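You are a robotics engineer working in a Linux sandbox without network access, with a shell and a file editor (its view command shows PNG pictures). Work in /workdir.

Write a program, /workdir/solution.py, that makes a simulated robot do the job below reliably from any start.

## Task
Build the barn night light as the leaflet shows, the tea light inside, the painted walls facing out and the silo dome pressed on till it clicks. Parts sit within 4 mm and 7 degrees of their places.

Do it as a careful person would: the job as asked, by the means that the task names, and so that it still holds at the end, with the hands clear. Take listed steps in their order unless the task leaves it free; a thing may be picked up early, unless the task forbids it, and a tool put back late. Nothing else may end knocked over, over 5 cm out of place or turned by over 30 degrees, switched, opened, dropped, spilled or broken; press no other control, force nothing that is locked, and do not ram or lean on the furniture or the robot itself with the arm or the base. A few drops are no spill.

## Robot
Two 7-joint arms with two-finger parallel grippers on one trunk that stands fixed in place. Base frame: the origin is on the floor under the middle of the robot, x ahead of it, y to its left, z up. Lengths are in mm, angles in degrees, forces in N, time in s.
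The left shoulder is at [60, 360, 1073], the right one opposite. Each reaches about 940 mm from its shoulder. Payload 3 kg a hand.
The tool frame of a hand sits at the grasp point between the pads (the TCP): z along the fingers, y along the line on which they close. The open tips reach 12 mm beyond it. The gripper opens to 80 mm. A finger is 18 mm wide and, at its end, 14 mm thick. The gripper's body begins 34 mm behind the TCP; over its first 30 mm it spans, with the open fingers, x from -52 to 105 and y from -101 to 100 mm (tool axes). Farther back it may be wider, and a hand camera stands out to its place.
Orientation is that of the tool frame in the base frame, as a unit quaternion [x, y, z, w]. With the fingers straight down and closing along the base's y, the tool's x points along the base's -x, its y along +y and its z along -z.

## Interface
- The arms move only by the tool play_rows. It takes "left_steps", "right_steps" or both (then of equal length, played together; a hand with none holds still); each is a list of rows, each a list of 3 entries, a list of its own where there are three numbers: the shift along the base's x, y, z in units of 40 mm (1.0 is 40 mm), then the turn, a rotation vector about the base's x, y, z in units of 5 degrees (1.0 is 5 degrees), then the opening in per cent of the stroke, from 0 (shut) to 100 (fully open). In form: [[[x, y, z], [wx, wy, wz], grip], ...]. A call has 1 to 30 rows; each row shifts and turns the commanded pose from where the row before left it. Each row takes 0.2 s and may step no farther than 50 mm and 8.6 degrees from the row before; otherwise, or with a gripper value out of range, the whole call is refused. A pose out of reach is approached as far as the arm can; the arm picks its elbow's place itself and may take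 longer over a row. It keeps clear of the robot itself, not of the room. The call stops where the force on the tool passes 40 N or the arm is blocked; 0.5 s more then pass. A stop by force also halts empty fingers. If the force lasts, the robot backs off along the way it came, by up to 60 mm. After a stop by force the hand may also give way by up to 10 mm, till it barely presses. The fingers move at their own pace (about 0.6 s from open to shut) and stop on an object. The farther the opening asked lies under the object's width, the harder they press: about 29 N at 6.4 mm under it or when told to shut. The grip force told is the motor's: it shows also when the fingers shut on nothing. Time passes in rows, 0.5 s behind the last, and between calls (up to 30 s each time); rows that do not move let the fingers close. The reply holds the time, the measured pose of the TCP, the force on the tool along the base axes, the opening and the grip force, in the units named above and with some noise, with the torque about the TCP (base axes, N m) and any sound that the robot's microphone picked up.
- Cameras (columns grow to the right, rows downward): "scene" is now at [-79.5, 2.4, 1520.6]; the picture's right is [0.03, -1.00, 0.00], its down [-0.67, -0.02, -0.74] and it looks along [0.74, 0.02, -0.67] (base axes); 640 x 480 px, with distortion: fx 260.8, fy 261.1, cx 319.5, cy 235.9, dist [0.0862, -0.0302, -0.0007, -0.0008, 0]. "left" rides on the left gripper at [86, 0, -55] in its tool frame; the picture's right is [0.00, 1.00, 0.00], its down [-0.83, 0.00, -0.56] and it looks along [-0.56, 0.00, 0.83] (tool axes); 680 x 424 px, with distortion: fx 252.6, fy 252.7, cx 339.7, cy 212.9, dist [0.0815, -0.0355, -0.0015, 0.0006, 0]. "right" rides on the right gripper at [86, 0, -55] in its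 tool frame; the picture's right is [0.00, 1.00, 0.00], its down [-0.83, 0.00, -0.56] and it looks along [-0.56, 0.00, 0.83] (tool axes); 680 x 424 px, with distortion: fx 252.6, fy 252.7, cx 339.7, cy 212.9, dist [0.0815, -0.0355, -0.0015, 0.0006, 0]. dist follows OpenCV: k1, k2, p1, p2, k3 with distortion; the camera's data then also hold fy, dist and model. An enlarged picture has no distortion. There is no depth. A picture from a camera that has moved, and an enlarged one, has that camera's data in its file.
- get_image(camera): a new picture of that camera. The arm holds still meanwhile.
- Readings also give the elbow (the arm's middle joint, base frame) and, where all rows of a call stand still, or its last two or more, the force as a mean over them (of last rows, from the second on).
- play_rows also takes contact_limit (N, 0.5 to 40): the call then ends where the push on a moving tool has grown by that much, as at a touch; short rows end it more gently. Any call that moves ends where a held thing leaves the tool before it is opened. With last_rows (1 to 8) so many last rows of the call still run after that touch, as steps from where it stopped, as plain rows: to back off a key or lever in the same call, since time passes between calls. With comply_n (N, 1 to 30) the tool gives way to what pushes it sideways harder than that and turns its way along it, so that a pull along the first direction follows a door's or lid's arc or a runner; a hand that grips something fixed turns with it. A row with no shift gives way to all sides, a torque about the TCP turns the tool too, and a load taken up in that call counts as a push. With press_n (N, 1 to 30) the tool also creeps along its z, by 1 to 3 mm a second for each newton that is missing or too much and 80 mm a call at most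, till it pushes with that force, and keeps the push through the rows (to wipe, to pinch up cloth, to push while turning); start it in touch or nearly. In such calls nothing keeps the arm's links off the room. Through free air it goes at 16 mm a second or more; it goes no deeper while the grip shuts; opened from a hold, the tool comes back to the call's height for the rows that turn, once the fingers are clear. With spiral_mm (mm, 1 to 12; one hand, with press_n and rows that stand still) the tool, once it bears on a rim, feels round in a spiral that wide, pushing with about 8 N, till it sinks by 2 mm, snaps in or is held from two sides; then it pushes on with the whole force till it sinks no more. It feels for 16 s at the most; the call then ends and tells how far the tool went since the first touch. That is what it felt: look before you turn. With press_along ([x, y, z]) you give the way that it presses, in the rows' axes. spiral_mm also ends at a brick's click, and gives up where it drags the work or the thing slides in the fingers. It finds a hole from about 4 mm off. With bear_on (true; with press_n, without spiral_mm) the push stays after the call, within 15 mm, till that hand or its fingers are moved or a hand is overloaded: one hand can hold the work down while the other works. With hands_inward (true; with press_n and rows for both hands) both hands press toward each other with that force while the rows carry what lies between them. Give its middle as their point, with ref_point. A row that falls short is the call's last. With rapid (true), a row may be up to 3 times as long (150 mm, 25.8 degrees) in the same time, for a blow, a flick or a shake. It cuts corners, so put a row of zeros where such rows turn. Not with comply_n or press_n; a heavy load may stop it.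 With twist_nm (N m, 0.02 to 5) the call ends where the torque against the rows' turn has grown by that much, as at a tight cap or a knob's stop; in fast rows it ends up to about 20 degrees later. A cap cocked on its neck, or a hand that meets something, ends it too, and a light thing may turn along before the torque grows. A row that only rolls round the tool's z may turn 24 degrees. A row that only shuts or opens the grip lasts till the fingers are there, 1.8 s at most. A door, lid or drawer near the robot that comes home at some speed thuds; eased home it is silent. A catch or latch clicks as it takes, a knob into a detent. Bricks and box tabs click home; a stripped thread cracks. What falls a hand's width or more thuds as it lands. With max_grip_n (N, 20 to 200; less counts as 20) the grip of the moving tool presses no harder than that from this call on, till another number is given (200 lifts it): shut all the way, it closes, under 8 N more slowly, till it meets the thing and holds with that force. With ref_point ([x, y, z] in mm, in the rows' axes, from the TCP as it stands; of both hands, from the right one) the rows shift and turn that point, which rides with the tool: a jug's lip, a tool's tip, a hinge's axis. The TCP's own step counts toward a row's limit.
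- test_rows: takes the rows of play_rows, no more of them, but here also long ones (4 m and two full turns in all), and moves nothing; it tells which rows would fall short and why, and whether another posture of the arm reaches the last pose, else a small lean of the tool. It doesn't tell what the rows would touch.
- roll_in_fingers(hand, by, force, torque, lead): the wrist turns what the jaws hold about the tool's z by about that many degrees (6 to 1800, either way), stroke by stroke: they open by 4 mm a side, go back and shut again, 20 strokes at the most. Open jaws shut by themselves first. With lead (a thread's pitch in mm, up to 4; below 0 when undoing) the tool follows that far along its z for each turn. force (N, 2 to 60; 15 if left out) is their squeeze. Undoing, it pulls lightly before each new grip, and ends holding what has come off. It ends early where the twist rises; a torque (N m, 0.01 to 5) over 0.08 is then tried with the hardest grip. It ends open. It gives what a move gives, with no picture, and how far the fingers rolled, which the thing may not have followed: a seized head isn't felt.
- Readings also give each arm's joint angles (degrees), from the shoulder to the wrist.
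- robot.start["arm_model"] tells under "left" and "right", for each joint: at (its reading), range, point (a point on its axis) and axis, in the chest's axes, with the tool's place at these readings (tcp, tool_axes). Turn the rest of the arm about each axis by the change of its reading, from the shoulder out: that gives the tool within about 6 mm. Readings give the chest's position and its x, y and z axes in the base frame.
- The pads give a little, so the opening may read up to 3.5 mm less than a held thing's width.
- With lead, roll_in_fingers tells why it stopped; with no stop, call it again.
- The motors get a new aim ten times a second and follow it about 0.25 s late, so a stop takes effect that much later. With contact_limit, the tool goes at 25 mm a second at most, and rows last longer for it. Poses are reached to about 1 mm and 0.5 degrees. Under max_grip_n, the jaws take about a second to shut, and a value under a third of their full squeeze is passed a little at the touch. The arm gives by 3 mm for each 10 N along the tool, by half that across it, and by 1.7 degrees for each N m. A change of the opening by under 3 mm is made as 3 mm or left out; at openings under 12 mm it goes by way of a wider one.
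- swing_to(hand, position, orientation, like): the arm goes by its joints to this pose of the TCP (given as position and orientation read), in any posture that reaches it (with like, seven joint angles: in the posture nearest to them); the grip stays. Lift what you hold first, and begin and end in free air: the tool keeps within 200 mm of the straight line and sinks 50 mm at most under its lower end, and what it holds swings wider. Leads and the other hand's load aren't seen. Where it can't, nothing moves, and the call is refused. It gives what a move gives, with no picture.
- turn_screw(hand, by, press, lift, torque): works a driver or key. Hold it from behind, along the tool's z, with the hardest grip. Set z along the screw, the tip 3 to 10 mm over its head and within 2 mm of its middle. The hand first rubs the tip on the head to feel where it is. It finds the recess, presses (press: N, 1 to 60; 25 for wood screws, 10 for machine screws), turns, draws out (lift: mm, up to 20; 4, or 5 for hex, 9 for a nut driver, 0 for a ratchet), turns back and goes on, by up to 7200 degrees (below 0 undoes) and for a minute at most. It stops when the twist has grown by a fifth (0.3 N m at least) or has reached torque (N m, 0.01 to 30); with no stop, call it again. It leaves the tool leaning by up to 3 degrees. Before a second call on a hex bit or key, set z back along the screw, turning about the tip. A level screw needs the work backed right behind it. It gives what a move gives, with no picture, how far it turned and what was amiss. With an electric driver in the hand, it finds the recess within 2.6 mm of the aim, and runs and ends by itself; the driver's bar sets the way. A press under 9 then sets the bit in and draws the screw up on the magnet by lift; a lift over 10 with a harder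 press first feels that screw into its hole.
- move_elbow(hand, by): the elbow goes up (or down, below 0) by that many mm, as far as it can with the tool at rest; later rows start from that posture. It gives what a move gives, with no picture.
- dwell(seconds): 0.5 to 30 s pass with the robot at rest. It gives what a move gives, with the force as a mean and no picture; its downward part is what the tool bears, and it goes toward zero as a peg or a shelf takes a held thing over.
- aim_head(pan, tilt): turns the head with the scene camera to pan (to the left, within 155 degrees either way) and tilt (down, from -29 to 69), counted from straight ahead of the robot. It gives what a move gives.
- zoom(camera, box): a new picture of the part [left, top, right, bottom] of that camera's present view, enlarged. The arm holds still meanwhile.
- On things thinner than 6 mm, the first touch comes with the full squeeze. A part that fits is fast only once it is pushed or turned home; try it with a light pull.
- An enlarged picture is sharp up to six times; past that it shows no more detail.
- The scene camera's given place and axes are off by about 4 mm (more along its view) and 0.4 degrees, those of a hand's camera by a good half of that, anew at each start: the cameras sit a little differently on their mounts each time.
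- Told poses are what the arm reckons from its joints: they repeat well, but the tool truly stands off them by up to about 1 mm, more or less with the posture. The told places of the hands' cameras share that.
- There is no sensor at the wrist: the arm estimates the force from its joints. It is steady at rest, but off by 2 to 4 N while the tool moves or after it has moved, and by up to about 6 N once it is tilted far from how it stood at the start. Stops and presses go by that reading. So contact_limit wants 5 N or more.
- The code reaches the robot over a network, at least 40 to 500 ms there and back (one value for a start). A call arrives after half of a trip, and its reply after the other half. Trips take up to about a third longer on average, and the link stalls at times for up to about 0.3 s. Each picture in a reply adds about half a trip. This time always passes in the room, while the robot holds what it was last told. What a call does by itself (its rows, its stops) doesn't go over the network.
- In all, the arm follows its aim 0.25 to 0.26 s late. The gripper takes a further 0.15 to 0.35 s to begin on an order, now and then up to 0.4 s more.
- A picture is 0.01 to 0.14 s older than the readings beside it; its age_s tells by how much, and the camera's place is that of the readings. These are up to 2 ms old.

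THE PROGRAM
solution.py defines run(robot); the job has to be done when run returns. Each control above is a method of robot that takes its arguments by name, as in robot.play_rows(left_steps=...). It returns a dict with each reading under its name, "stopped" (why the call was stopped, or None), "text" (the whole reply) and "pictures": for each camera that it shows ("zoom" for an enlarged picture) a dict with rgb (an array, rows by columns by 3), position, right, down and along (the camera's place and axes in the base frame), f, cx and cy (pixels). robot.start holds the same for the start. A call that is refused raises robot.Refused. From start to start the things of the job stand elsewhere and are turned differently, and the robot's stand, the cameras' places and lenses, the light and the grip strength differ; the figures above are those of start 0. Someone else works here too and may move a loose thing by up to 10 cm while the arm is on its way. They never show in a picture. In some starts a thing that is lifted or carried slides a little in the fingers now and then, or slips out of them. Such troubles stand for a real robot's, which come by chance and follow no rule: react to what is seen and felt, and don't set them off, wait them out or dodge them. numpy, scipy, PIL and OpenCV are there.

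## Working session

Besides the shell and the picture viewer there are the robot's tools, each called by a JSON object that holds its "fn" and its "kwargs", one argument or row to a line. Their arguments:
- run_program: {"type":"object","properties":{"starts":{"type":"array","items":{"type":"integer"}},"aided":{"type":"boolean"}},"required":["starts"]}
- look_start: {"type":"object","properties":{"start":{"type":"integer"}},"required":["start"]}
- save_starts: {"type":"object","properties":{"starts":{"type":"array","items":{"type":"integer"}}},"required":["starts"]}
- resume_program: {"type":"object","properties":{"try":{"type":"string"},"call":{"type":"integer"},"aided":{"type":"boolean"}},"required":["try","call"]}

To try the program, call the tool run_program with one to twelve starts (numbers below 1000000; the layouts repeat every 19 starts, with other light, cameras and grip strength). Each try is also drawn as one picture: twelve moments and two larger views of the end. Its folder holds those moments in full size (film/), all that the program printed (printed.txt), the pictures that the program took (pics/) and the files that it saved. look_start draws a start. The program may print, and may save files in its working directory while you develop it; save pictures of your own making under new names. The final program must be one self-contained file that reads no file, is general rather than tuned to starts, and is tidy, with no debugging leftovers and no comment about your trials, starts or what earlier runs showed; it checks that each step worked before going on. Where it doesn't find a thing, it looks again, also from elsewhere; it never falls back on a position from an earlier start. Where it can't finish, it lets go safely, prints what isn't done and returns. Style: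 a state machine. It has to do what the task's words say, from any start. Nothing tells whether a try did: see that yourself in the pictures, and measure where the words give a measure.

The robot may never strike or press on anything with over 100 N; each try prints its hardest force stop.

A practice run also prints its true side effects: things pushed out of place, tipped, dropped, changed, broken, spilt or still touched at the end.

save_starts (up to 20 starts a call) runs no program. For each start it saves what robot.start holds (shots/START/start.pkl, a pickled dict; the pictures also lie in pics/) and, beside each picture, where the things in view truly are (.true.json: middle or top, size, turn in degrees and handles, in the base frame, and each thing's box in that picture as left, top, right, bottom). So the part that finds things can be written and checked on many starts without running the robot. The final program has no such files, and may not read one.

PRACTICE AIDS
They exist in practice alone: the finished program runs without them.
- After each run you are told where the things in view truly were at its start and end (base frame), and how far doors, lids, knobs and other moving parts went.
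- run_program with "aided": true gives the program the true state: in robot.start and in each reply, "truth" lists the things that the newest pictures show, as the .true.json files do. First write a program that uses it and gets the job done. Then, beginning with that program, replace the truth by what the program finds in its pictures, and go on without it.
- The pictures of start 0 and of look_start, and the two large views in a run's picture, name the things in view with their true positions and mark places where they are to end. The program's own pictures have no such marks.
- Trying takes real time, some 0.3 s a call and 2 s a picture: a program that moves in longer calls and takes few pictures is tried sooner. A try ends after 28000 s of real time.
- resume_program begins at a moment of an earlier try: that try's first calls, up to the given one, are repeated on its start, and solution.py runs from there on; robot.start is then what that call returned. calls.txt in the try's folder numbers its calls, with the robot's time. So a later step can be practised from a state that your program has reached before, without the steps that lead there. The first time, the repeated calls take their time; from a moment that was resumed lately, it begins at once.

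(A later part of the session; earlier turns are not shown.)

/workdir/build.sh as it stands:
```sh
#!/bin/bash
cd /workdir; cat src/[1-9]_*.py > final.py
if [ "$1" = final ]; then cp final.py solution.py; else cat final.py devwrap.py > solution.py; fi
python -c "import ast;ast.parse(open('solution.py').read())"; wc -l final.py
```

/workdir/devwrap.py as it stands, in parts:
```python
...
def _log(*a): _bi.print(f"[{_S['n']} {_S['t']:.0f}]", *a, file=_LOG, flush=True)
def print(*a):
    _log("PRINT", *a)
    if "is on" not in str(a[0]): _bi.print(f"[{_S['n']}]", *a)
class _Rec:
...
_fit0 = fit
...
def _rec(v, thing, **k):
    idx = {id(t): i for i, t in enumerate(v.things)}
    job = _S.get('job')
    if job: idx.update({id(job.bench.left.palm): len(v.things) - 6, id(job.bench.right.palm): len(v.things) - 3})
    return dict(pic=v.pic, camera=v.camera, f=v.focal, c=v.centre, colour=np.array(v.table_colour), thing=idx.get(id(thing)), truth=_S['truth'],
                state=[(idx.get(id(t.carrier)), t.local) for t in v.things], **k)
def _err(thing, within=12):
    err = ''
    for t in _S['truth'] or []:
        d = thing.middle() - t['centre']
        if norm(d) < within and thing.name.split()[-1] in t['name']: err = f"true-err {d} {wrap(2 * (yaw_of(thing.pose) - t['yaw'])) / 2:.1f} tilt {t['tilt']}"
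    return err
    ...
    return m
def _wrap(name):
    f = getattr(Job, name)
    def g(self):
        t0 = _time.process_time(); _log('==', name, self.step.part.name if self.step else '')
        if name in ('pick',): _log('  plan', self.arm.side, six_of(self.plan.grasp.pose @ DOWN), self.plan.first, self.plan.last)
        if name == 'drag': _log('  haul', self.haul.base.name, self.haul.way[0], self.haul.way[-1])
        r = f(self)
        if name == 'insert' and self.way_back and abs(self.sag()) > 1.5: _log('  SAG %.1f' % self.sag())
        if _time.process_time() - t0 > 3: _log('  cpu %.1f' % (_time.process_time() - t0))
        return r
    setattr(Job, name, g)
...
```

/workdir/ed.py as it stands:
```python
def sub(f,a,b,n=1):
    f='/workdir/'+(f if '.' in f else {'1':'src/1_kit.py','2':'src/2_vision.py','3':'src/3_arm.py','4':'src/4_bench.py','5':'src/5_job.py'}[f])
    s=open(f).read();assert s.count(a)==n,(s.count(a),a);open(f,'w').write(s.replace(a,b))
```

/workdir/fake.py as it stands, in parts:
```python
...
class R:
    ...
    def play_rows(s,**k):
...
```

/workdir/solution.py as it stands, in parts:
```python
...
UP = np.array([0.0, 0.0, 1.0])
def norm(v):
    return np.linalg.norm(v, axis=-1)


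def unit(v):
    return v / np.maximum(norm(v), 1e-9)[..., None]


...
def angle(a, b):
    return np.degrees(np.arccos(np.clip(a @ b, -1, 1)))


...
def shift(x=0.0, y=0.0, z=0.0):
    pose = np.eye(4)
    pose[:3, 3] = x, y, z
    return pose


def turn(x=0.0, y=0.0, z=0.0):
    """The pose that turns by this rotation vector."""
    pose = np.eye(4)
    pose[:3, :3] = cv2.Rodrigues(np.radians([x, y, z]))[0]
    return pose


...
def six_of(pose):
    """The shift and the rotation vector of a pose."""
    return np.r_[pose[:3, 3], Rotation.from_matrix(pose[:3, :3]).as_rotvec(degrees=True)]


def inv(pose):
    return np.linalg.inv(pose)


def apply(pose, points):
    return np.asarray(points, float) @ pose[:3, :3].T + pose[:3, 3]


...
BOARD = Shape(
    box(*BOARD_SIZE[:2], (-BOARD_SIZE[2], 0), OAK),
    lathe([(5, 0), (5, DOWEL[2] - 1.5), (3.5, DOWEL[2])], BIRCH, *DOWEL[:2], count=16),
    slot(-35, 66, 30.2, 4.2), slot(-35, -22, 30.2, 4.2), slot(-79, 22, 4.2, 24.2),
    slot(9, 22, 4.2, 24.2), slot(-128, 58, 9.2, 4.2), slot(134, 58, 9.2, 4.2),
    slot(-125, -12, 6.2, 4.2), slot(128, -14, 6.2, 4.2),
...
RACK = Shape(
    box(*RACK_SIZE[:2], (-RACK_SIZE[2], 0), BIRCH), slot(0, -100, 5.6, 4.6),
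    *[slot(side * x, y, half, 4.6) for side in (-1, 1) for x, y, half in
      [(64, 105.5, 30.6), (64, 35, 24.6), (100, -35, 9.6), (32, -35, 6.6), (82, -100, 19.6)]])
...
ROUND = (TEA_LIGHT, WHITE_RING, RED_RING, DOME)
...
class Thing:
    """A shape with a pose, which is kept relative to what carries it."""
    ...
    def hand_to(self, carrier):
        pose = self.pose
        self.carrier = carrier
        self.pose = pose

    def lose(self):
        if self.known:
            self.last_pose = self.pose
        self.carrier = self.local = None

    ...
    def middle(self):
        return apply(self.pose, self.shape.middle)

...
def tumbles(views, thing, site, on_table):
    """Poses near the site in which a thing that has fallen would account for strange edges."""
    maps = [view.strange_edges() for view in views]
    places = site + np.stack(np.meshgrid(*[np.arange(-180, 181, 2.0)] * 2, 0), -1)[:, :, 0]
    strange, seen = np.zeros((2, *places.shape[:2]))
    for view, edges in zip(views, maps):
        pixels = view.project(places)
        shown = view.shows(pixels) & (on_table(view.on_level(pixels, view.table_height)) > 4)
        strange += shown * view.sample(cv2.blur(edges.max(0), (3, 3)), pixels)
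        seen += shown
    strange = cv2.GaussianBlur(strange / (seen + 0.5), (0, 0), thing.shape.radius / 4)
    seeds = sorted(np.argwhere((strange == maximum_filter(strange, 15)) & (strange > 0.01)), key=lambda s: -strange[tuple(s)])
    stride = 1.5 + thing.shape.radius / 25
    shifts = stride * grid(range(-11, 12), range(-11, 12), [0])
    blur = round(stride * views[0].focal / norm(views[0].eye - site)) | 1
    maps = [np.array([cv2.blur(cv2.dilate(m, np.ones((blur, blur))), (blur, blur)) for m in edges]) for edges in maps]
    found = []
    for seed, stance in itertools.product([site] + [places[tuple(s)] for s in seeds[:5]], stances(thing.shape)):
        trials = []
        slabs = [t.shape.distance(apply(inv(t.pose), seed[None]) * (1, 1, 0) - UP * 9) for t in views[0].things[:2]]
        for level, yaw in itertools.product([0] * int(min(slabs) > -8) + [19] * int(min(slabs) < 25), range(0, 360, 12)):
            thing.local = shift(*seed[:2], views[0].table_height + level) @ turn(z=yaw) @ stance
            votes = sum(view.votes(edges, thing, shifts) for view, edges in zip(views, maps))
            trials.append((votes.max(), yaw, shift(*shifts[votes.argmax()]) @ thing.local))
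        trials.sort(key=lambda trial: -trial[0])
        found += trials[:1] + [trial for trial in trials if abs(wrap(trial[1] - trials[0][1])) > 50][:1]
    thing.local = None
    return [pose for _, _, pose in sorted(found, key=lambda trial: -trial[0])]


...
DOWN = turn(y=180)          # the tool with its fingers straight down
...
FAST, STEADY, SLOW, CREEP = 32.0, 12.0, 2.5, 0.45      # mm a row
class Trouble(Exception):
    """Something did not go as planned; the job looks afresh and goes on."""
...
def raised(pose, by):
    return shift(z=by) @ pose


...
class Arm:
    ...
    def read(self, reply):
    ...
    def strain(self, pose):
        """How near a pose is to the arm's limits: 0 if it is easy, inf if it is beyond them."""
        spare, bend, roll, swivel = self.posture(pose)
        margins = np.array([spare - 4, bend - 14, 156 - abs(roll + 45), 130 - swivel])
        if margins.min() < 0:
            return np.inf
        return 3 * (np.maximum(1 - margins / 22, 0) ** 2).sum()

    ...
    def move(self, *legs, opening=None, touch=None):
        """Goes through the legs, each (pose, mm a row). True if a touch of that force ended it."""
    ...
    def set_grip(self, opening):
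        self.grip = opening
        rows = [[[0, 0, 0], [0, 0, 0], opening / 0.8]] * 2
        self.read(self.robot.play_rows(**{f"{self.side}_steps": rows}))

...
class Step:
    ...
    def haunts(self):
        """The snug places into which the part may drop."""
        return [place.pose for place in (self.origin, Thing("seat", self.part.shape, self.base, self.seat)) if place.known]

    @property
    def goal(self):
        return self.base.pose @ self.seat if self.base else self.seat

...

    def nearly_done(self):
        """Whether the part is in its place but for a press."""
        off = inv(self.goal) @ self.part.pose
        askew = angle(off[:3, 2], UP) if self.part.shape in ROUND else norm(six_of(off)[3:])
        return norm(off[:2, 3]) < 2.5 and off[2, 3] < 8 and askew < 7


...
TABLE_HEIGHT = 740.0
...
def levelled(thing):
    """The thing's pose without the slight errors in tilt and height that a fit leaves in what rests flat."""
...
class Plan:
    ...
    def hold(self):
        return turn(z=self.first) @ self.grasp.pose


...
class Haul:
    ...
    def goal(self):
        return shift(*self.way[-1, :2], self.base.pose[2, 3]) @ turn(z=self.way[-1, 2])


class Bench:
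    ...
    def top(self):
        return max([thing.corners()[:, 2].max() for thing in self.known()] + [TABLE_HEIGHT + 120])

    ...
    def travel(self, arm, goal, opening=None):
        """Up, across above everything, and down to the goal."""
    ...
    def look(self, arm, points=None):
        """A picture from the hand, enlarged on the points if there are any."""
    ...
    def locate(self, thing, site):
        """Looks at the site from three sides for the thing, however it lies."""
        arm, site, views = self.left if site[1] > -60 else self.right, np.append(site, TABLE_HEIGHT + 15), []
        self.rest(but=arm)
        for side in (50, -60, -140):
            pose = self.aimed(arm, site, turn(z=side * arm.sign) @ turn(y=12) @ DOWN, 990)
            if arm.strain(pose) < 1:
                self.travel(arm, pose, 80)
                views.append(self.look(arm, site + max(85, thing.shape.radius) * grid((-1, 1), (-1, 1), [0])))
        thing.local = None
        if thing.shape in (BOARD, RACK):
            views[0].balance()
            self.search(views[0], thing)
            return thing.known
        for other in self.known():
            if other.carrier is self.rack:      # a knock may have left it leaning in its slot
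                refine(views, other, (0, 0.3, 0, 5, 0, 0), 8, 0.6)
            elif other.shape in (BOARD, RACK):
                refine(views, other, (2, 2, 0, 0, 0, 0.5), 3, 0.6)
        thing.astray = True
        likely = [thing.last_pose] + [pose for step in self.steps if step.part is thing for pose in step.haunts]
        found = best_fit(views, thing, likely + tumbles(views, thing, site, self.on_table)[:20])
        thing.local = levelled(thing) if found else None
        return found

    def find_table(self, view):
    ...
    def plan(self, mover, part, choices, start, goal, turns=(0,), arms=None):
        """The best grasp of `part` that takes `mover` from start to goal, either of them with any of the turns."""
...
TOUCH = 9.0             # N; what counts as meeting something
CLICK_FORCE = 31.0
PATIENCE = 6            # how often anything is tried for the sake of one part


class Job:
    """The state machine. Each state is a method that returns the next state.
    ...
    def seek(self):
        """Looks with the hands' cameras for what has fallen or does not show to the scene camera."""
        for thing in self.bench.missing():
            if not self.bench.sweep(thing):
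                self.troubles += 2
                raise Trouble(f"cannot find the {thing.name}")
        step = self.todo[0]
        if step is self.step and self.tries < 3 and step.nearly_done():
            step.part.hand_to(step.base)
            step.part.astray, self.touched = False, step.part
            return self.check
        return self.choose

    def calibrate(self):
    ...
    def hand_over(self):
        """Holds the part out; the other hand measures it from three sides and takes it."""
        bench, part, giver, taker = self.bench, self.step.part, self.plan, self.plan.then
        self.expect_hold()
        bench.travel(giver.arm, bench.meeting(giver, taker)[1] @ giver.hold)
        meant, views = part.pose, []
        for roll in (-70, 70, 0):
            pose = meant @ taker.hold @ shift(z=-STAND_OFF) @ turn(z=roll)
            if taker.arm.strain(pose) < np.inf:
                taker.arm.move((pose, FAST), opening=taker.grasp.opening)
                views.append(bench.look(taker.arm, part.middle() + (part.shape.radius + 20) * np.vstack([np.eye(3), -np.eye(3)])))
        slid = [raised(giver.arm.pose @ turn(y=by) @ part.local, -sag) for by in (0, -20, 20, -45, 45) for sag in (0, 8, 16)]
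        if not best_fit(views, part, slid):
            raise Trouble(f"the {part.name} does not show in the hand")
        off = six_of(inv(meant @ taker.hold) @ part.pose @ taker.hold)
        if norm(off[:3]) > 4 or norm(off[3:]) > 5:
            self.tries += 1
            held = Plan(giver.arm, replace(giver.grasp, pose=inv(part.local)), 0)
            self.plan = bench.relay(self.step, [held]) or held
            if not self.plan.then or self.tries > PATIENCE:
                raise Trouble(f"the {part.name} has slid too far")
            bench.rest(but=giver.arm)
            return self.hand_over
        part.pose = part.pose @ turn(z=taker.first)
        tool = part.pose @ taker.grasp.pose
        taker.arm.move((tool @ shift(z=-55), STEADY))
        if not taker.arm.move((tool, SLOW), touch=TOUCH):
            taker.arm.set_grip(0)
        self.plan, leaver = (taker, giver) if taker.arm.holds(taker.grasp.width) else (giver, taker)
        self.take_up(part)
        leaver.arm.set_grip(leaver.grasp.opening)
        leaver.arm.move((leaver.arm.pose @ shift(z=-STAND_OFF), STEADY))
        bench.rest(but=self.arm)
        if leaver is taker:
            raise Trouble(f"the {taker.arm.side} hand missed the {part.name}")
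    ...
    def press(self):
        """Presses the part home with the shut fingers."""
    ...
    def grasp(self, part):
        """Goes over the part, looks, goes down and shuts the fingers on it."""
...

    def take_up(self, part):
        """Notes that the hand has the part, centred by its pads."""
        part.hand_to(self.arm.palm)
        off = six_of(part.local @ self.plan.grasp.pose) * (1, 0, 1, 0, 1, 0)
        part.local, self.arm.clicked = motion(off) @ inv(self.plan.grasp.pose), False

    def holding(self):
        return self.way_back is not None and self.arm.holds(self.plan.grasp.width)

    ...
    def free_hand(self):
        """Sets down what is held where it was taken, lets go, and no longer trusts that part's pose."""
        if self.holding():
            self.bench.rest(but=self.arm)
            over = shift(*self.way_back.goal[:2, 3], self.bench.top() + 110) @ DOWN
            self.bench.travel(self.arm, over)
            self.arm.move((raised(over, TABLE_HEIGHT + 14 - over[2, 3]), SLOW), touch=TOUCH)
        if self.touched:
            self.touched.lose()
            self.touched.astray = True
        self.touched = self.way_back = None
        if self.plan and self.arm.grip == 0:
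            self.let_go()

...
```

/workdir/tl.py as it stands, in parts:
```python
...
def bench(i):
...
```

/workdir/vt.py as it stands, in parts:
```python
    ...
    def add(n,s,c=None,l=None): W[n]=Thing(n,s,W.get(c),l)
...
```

```bash
cd /workdir && cat > /tmp/e.py <<'EOF'
from ed import sub
sub('5','''CLICK_FORCE = 31.0
''','''CLICK_FORCE = 31.0
STAND_OFF = 150.0       # of a hand from the part that the other holds out
''')
sub('5','''        step = self.todo[0]
        if step is self.step and self.tries < 3 and step.nearly_done():
            step.part.hand_to(step.base)
            step.part.astray, self.touched = False, step.part
            return self.check
        return self.choose
''','''        step = self.todo[0]
        if step is self.step and step.part.carrier is step.base and self.tries < 3:
            self.touched = step.part
            return self.check
        return self.choose
''')
sub('5','''        meant, views = part.pose, []
        for roll in (-70, 70, 0):
            pose = meant @ taker.hold @ shift(z=-STAND_OFF) @ turn(z=roll)
            if taker.arm.strain(pose) < np.inf:
                taker.arm.move((pose, FAST), opening=taker.grasp.opening)
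                views.append(bench.look(taker.arm, part.middle() + (part.shape.radius + 20) * np.vstack([np.eye(3), -np.eye(3)])))
        slid = [raised(giver.arm.pose @ turn(y=by) @ part.local, -sag) for by in (0, -20, 20, -45, 45) for sag in (0, 8, 16)]
        if not best_fit(views, part, slid):
            raise Trouble(f"the {part.name} does not show in the hand")
        off = six_of(inv(meant @ taker.hold) @ part.pose @ taker.hold)
''','''        meant = part.pose @ taker.hold
        self.inspect(taker.arm, meant @ shift(z=-STAND_OFF))
        off = six_of(inv(meant) @ part.pose @ taker.hold)
''')
sub('5','''        taker.arm.move((tool @ shift(z=-55), STEADY))
''','''        taker.arm.move((tool @ shift(z=-55), STEADY), opening=taker.grasp.opening)
''')
sub('5','''    def take_up(self, part):
''','''    def inspect(self, arm, viewpoint):
        """Measures the part in the other hand, in which it may have slid or turned."""
        part, views = self.step.part, []
        extent = part.middle() + (part.shape.radius + 20) * np.vstack([np.eye(3), -np.eye(3)])
        for roll in (-70, 70, 0):
            if arm.strain(viewpoint @ turn(z=roll)) < np.inf or not roll:
                arm.move((viewpoint @ turn(z=roll), FAST), opening=80)
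                views.append(self.bench.look(arm, extent))
        slid = [raised(self.arm.pose @ turn(y=by) @ part.local, -sag)
                for by in (0, -20, 20, -45, 45) for sag in (0, 8, 16)]
        if not best_fit(views, part, slid):
            raise Trouble(f"the {part.name} does not show in the hand")

    def take_up(self, part):
''')
sub('5','''            over = shift(*self.way_back.goal[:2, 3], self.bench.top() + 110) @ DOWN
            self.bench.travel(self.arm, over)
            self.arm.move((raised(over, TABLE_HEIGHT + 14 - over[2, 3]), SLOW), touch=TOUCH)
''','''            self.bench.travel(self.arm, shift(*self.way_back.goal[:2, 3], self.bench.top() + 110) @ DOWN)
        if self.holding():
            self.arm.move((raised(self.arm.pose, TABLE_HEIGHT + 14 - self.arm.pose[2, 3]), SLOW), touch=TOUCH)
''')
sub('3','''        return [place.pose for place in (self.origin, Thing("seat", self.part.shape, self.base, self.seat)) if place.known]
''','''        places = self.origin, Thing("seat", self.part.shape, self.base, self.seat)
        return [place for place in places if place.known]
''')
sub('3','''    def nearly_done(self):
        """Whether the part is in its place but for a press."""
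        off = inv(self.goal) @ self.part.pose
        askew = angle(off[:3, 2], UP) if self.part.shape in ROUND else norm(six_of(off)[3:])
        return norm(off[:2, 3]) < 2.5 and off[2, 3] < 8 and askew < 7
''','''    def sits_in(self, place):
        """Whether the part is in that place but for a press."""
        off = inv(place.pose) @ self.part.pose
        askew = angle(off[:3, 2], UP) if self.part.shape in ROUND else norm(six_of(off)[3:])
        return norm(off[:2, 3]) < 2.5 and abs(off[2, 3]) < 8 and askew < 7
''')
sub('4','''        likely = [thing.last_pose] + [pose for step in self.steps if step.part is thing for pose in step.haunts]
        found = best_fit(views, thing, likely + tumbles(views, thing, site, self.on_table)[:20])
        thing.local = levelled(thing) if found else None
        return found
''','''        step = next(step for step in self.steps if step.part is thing)
        likely = [thing.last_pose] + [place.pose for place in step.haunts]
        found = best_fit(views, thing, likely + tumbles(views, thing, site, self.on_table)[:20])
        thing.local = levelled(thing) if found else None
        for place in step.haunts * found:
            if step.sits_in(place):
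                thing.hand_to(place.carrier)
                thing.astray = False
        return found
''')
sub('4','''        thing.local = None
        if thing.shape in (BOARD, RACK):
''','''        if not views:
            return thing.known
        thing.lose()
        if thing.shape in (BOARD, RACK):
''')
EOF
python /tmp/e.py 2>&1 || PYTHONPATH=/workdir python /tmp/e.py
cat > inject.py <<'EOF'


def run(robot, SHARE=0.5, ONLY=None):
    t0 = _time.time()
    rng = np.random.RandomState(int(abs(robot.start['left_position'][0]) * 100 + abs(robot.start['right_position'][1]) * 10) + SEED)
    job = _S['job'] = Job(_Rec(robot)); b = job.bench
    doomed = {s.part.name for s in b.steps if rng.rand() < SHARES.get(s.part.name.split()[-1], SHARE)}
    carry0 = Job.carry
    def carry(self):
        part, arm = self.step.part, self.arm
        if part.name not in doomed or self.step is not self.todo[0]: return carry0(self)
        doomed.discard(part.name); w = self.plan.grasp.width
        way = (self.step.goal[:3, 3] - part.pose[:3, 3]) * (1, 1, 0)
        far = rng.rand() < 0.55; h = 115 if far else rng.uniform(30, 115)
        d = unit(way) * rng.uniform(0, 1) ** 2 * min(norm(way), 260) * far + np.r_[rng.randn(2) * 3.5, 0]
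        arm.move((raised(arm.pose, h), FAST))
        if norm(d) > 25: arm.move((shift(*d - 20 * unit(d)) @ arm.pose, FAST)); d = 20 * unit(d)
        arm.read(self.robot.play_rows(**{arm.side + '_steps': [[(d / 120).tolist(), [0, 0, 0], (w + 3) / .8]] * 4}))
        arm.aim = arm.pose; arm.set_grip(0)
        raise Trouble('INJECT ' + part.name)
    Job.carry = carry
    gone = set(); missing0 = b.missing
    b.missing = lambda: [t for t in missing0() if t.name not in gone]
    try:
        while True:
            job.run()
            if not job.todo: break
            name = job.todo[0].part.name; _bi.print('FAILED', name); gone.add(name)
            if job.todo[0].part.astray: job.todo[0].part.lose()
            names = [s.part.name for s in b.steps]; i = names.index(name)
            if i == 1 or len(gone) > 4: break
            out = {name} | set(names[max(i, 5):8] if i in (2, 5, 6) else names[i:12] if 8 <= i < 12 else [])
            job.todo = [s for s in job.todo if s.part.name not in out]; job.troubles = job.detours = 0
            if not job.todo: break
    except Exception: _log(_tb.format_exc()); _bi.print(_tb.format_exc()[-900:])
    _pk.dump(_FITS, open('fits.pkl', 'wb')); _log('real', _time.time() - t0, 'cpu', _time.process_time())
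SEED = 0; SHARES = {}
EOF
cat > /tmp/e2.py <<'EOF'
from ed import sub
sub('devwrap.py','''def _wrap(name):''','''def _desc(p):
    g = p.grasp; return f"{p.arm.side[0]} w{g.width:.0f} @{np.round(apply(p.hold, (0, 0, 3.5))).astype(int)} z{np.round(p.hold[:3, 2], 1)} c{g.cost:.1f}" + (' > ' + _desc(p.then) if p.then else '')
_best0 = best_fit
def best_fit(views, thing, poses):
    rec = _rec(views[0], thing, poses=poses); rec['views'] = [_rec(v, thing) for v in views]; _FITS.append(rec)
    _S['quiet'] = True; r = _best0(views, thing, poses)
    p = thing.pose; m = _fit0(views, thing, (0,) * 6, 1); thing.pose = p; _S['quiet'] = False
    tr = [(t['centre'], t['tilt']) for t in _S['truth'] or [] if thing.name.split()[-1] in t['name']]
    _log(f"  best#{len(_FITS) - 1}", thing.name, r, f"{m.share:.2f}/{m.count}", '@', thing.middle(), 'tilt %.0f' % angle(p[:3, 2], UP), _err(thing) or tr, 'off', six_of(inv(poses[0]) @ p) if len(poses) == 15 else '')
    return r
def _wrap(name):''')
sub('devwrap.py','''        if name == 'drag':''','''        if name in ('pick', 'hand_over') and self.plan.then: _log('  route', _desc(self.plan))
        if name == 'drag':''')
EOF
PYTHONPATH=/workdir python /tmp/e2.py; ./build.sh; cat inject.py >> solution.py; cat fake.py | head -60
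```

```text
1874 final.py
# kinematic stand-in: perfect perception, checks reach and clearance along all rows
import sys,pickle,time,glob
import vt
exec(compile(open('/workdir/final.py').read(),'final.py','exec'))
np.set_printoptions(suppress=True,precision=0,linewidth=200)
class V:
    eye=np.zeros(3)
    def project(s,P): return P[...,:2]
    def shows(s,p): return np.ones(p.shape[:-1],bool)
    def likeness(s,c): return None
    def sample(s,i,p): return (abs(p[...,1])<650)*1.0
def fit(*a,**k): return Match(1,100,1)
class R:
    class Refused(Exception): pass
    def __init__(s):
        s.start=pickle.load(open('shots/0/start.pkl','rb'));s.P={h:shift(*s.start[h+'_position'])@DOWN for h in('left','right')};s.o={'left':80,'right':80};s.t=0;s.n=0;s.bad={}
    def reply(s):
        r=dict(stopped=None,heard='click');s.n+=1;s.t+=.8
        for h,P in s.P.items(): r.update({h+'_position':P[:3,3],h+'_orientation':Rotation.from_matrix(P[:3,:3]).as_quat(),h+'_opening':s.o[h],h+'_joint angles':[0]*7,h+'_wrist_force':[0,0,0]})
        return r
    def swing_to(s,hand,position,**k): s.P[hand]=shift(*position)@DOWN;return s.reply()
    def play_rows(s,**k):
        h='left' if 'left_steps' in k else 'right';b=s.job.bench;arm=getattr(b,h)
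        for d,w,g in k[h+'_steps']:
            assert norm(np.array(d))*40<=50 and norm(np.array(w))*5<=8.6 and 0<=g<=100
            P=turn(*np.array(w)*5)@s.P[h];P[:3,3]=s.P[h][:3,3]+np.array(d)*40;s.P[h]=P;s.t+=.2
            s.o[h]=g*.8 if g else max(s.job.plan.grasp.width,0)
            sp,be,ro,sw=arm.posture(P);nm=s.job.step.part.name if s.job.step else ''
            if sp<2 or be<8 or abs(ro+45)>160 or sw>140: s.bad[nm,'lim']=np.array([sp,be,ro,*P[:3,3]])
            if norm(np.array(d))*40>7:
                for t in b.known():
                    if not t.rides_on(arm.palm) and gap(make_hand(P,0)[0],t)<1: s.bad[nm,'hit '+t.name]=P[:3,3]
        return s.reply()
def go(name,L,verbose=False):
    r=R();j=r.job=Job(r);b=j.bench;out=[]
    m=dict(board='board',rack='rack',roof='roof',red='red ring',w1='lower white ring',w2='upper white ring',dome='dome',cup='cupola',tea='tea light')
    T={t.name:t for t in b.things}
    for k,n in m.items(): T[n].local=L[k]
    def survey(*a): b.rest();b.front_edge=L['edge'];b.overview=V()
    b.survey=survey;b.look=lambda *a,**k:V();b.calibrated=True
    for st in('pick','drag'):
        def w(st=st,f=getattr(j,st)):
            if st=='drag': out.append(f'HAUL {j.haul.base.name} {j.haul.way[0]}>{j.haul.way[-1]}')
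            elif j.step.base is None: out.append(f'aside {j.step.part.name} {j.arm.side[0]} {j.step.seat[:2,3]}')
            elif verbose: out.append(f'{j.step.part.name} {j.arm.side[0]} lean{norm(lean_of(j.plan.grasp.pose)):.0f} tw{twist_of(j.plan.grasp.pose):.0f} z{j.plan.grasp.pose[2,3]:.0f}')
            if len(out)>45: raise SystemError(out)
            return f()
        setattr(j,st,w)
    global print
    import builtins
    print=lambda *a:out.append(a[0]) if 'is on' not in a[0] else None
    t0=time.time();j.run();print=builtins.print
    print(name,'; '.join(out),r.bad,f'sim {r.t:.0f}s calls {r.n} cpu {time.time()-t0:.0f}',flush=True)
if __name__=='__main__':
    LS=pickle.load(open('data/layouts.pkl','rb'))
    ks=[int(a) for a in sys.argv[1:] if a!='v'] or sorted(LS)
    for k in ks: go(k,LS[k],'v' in sys.argv)
```

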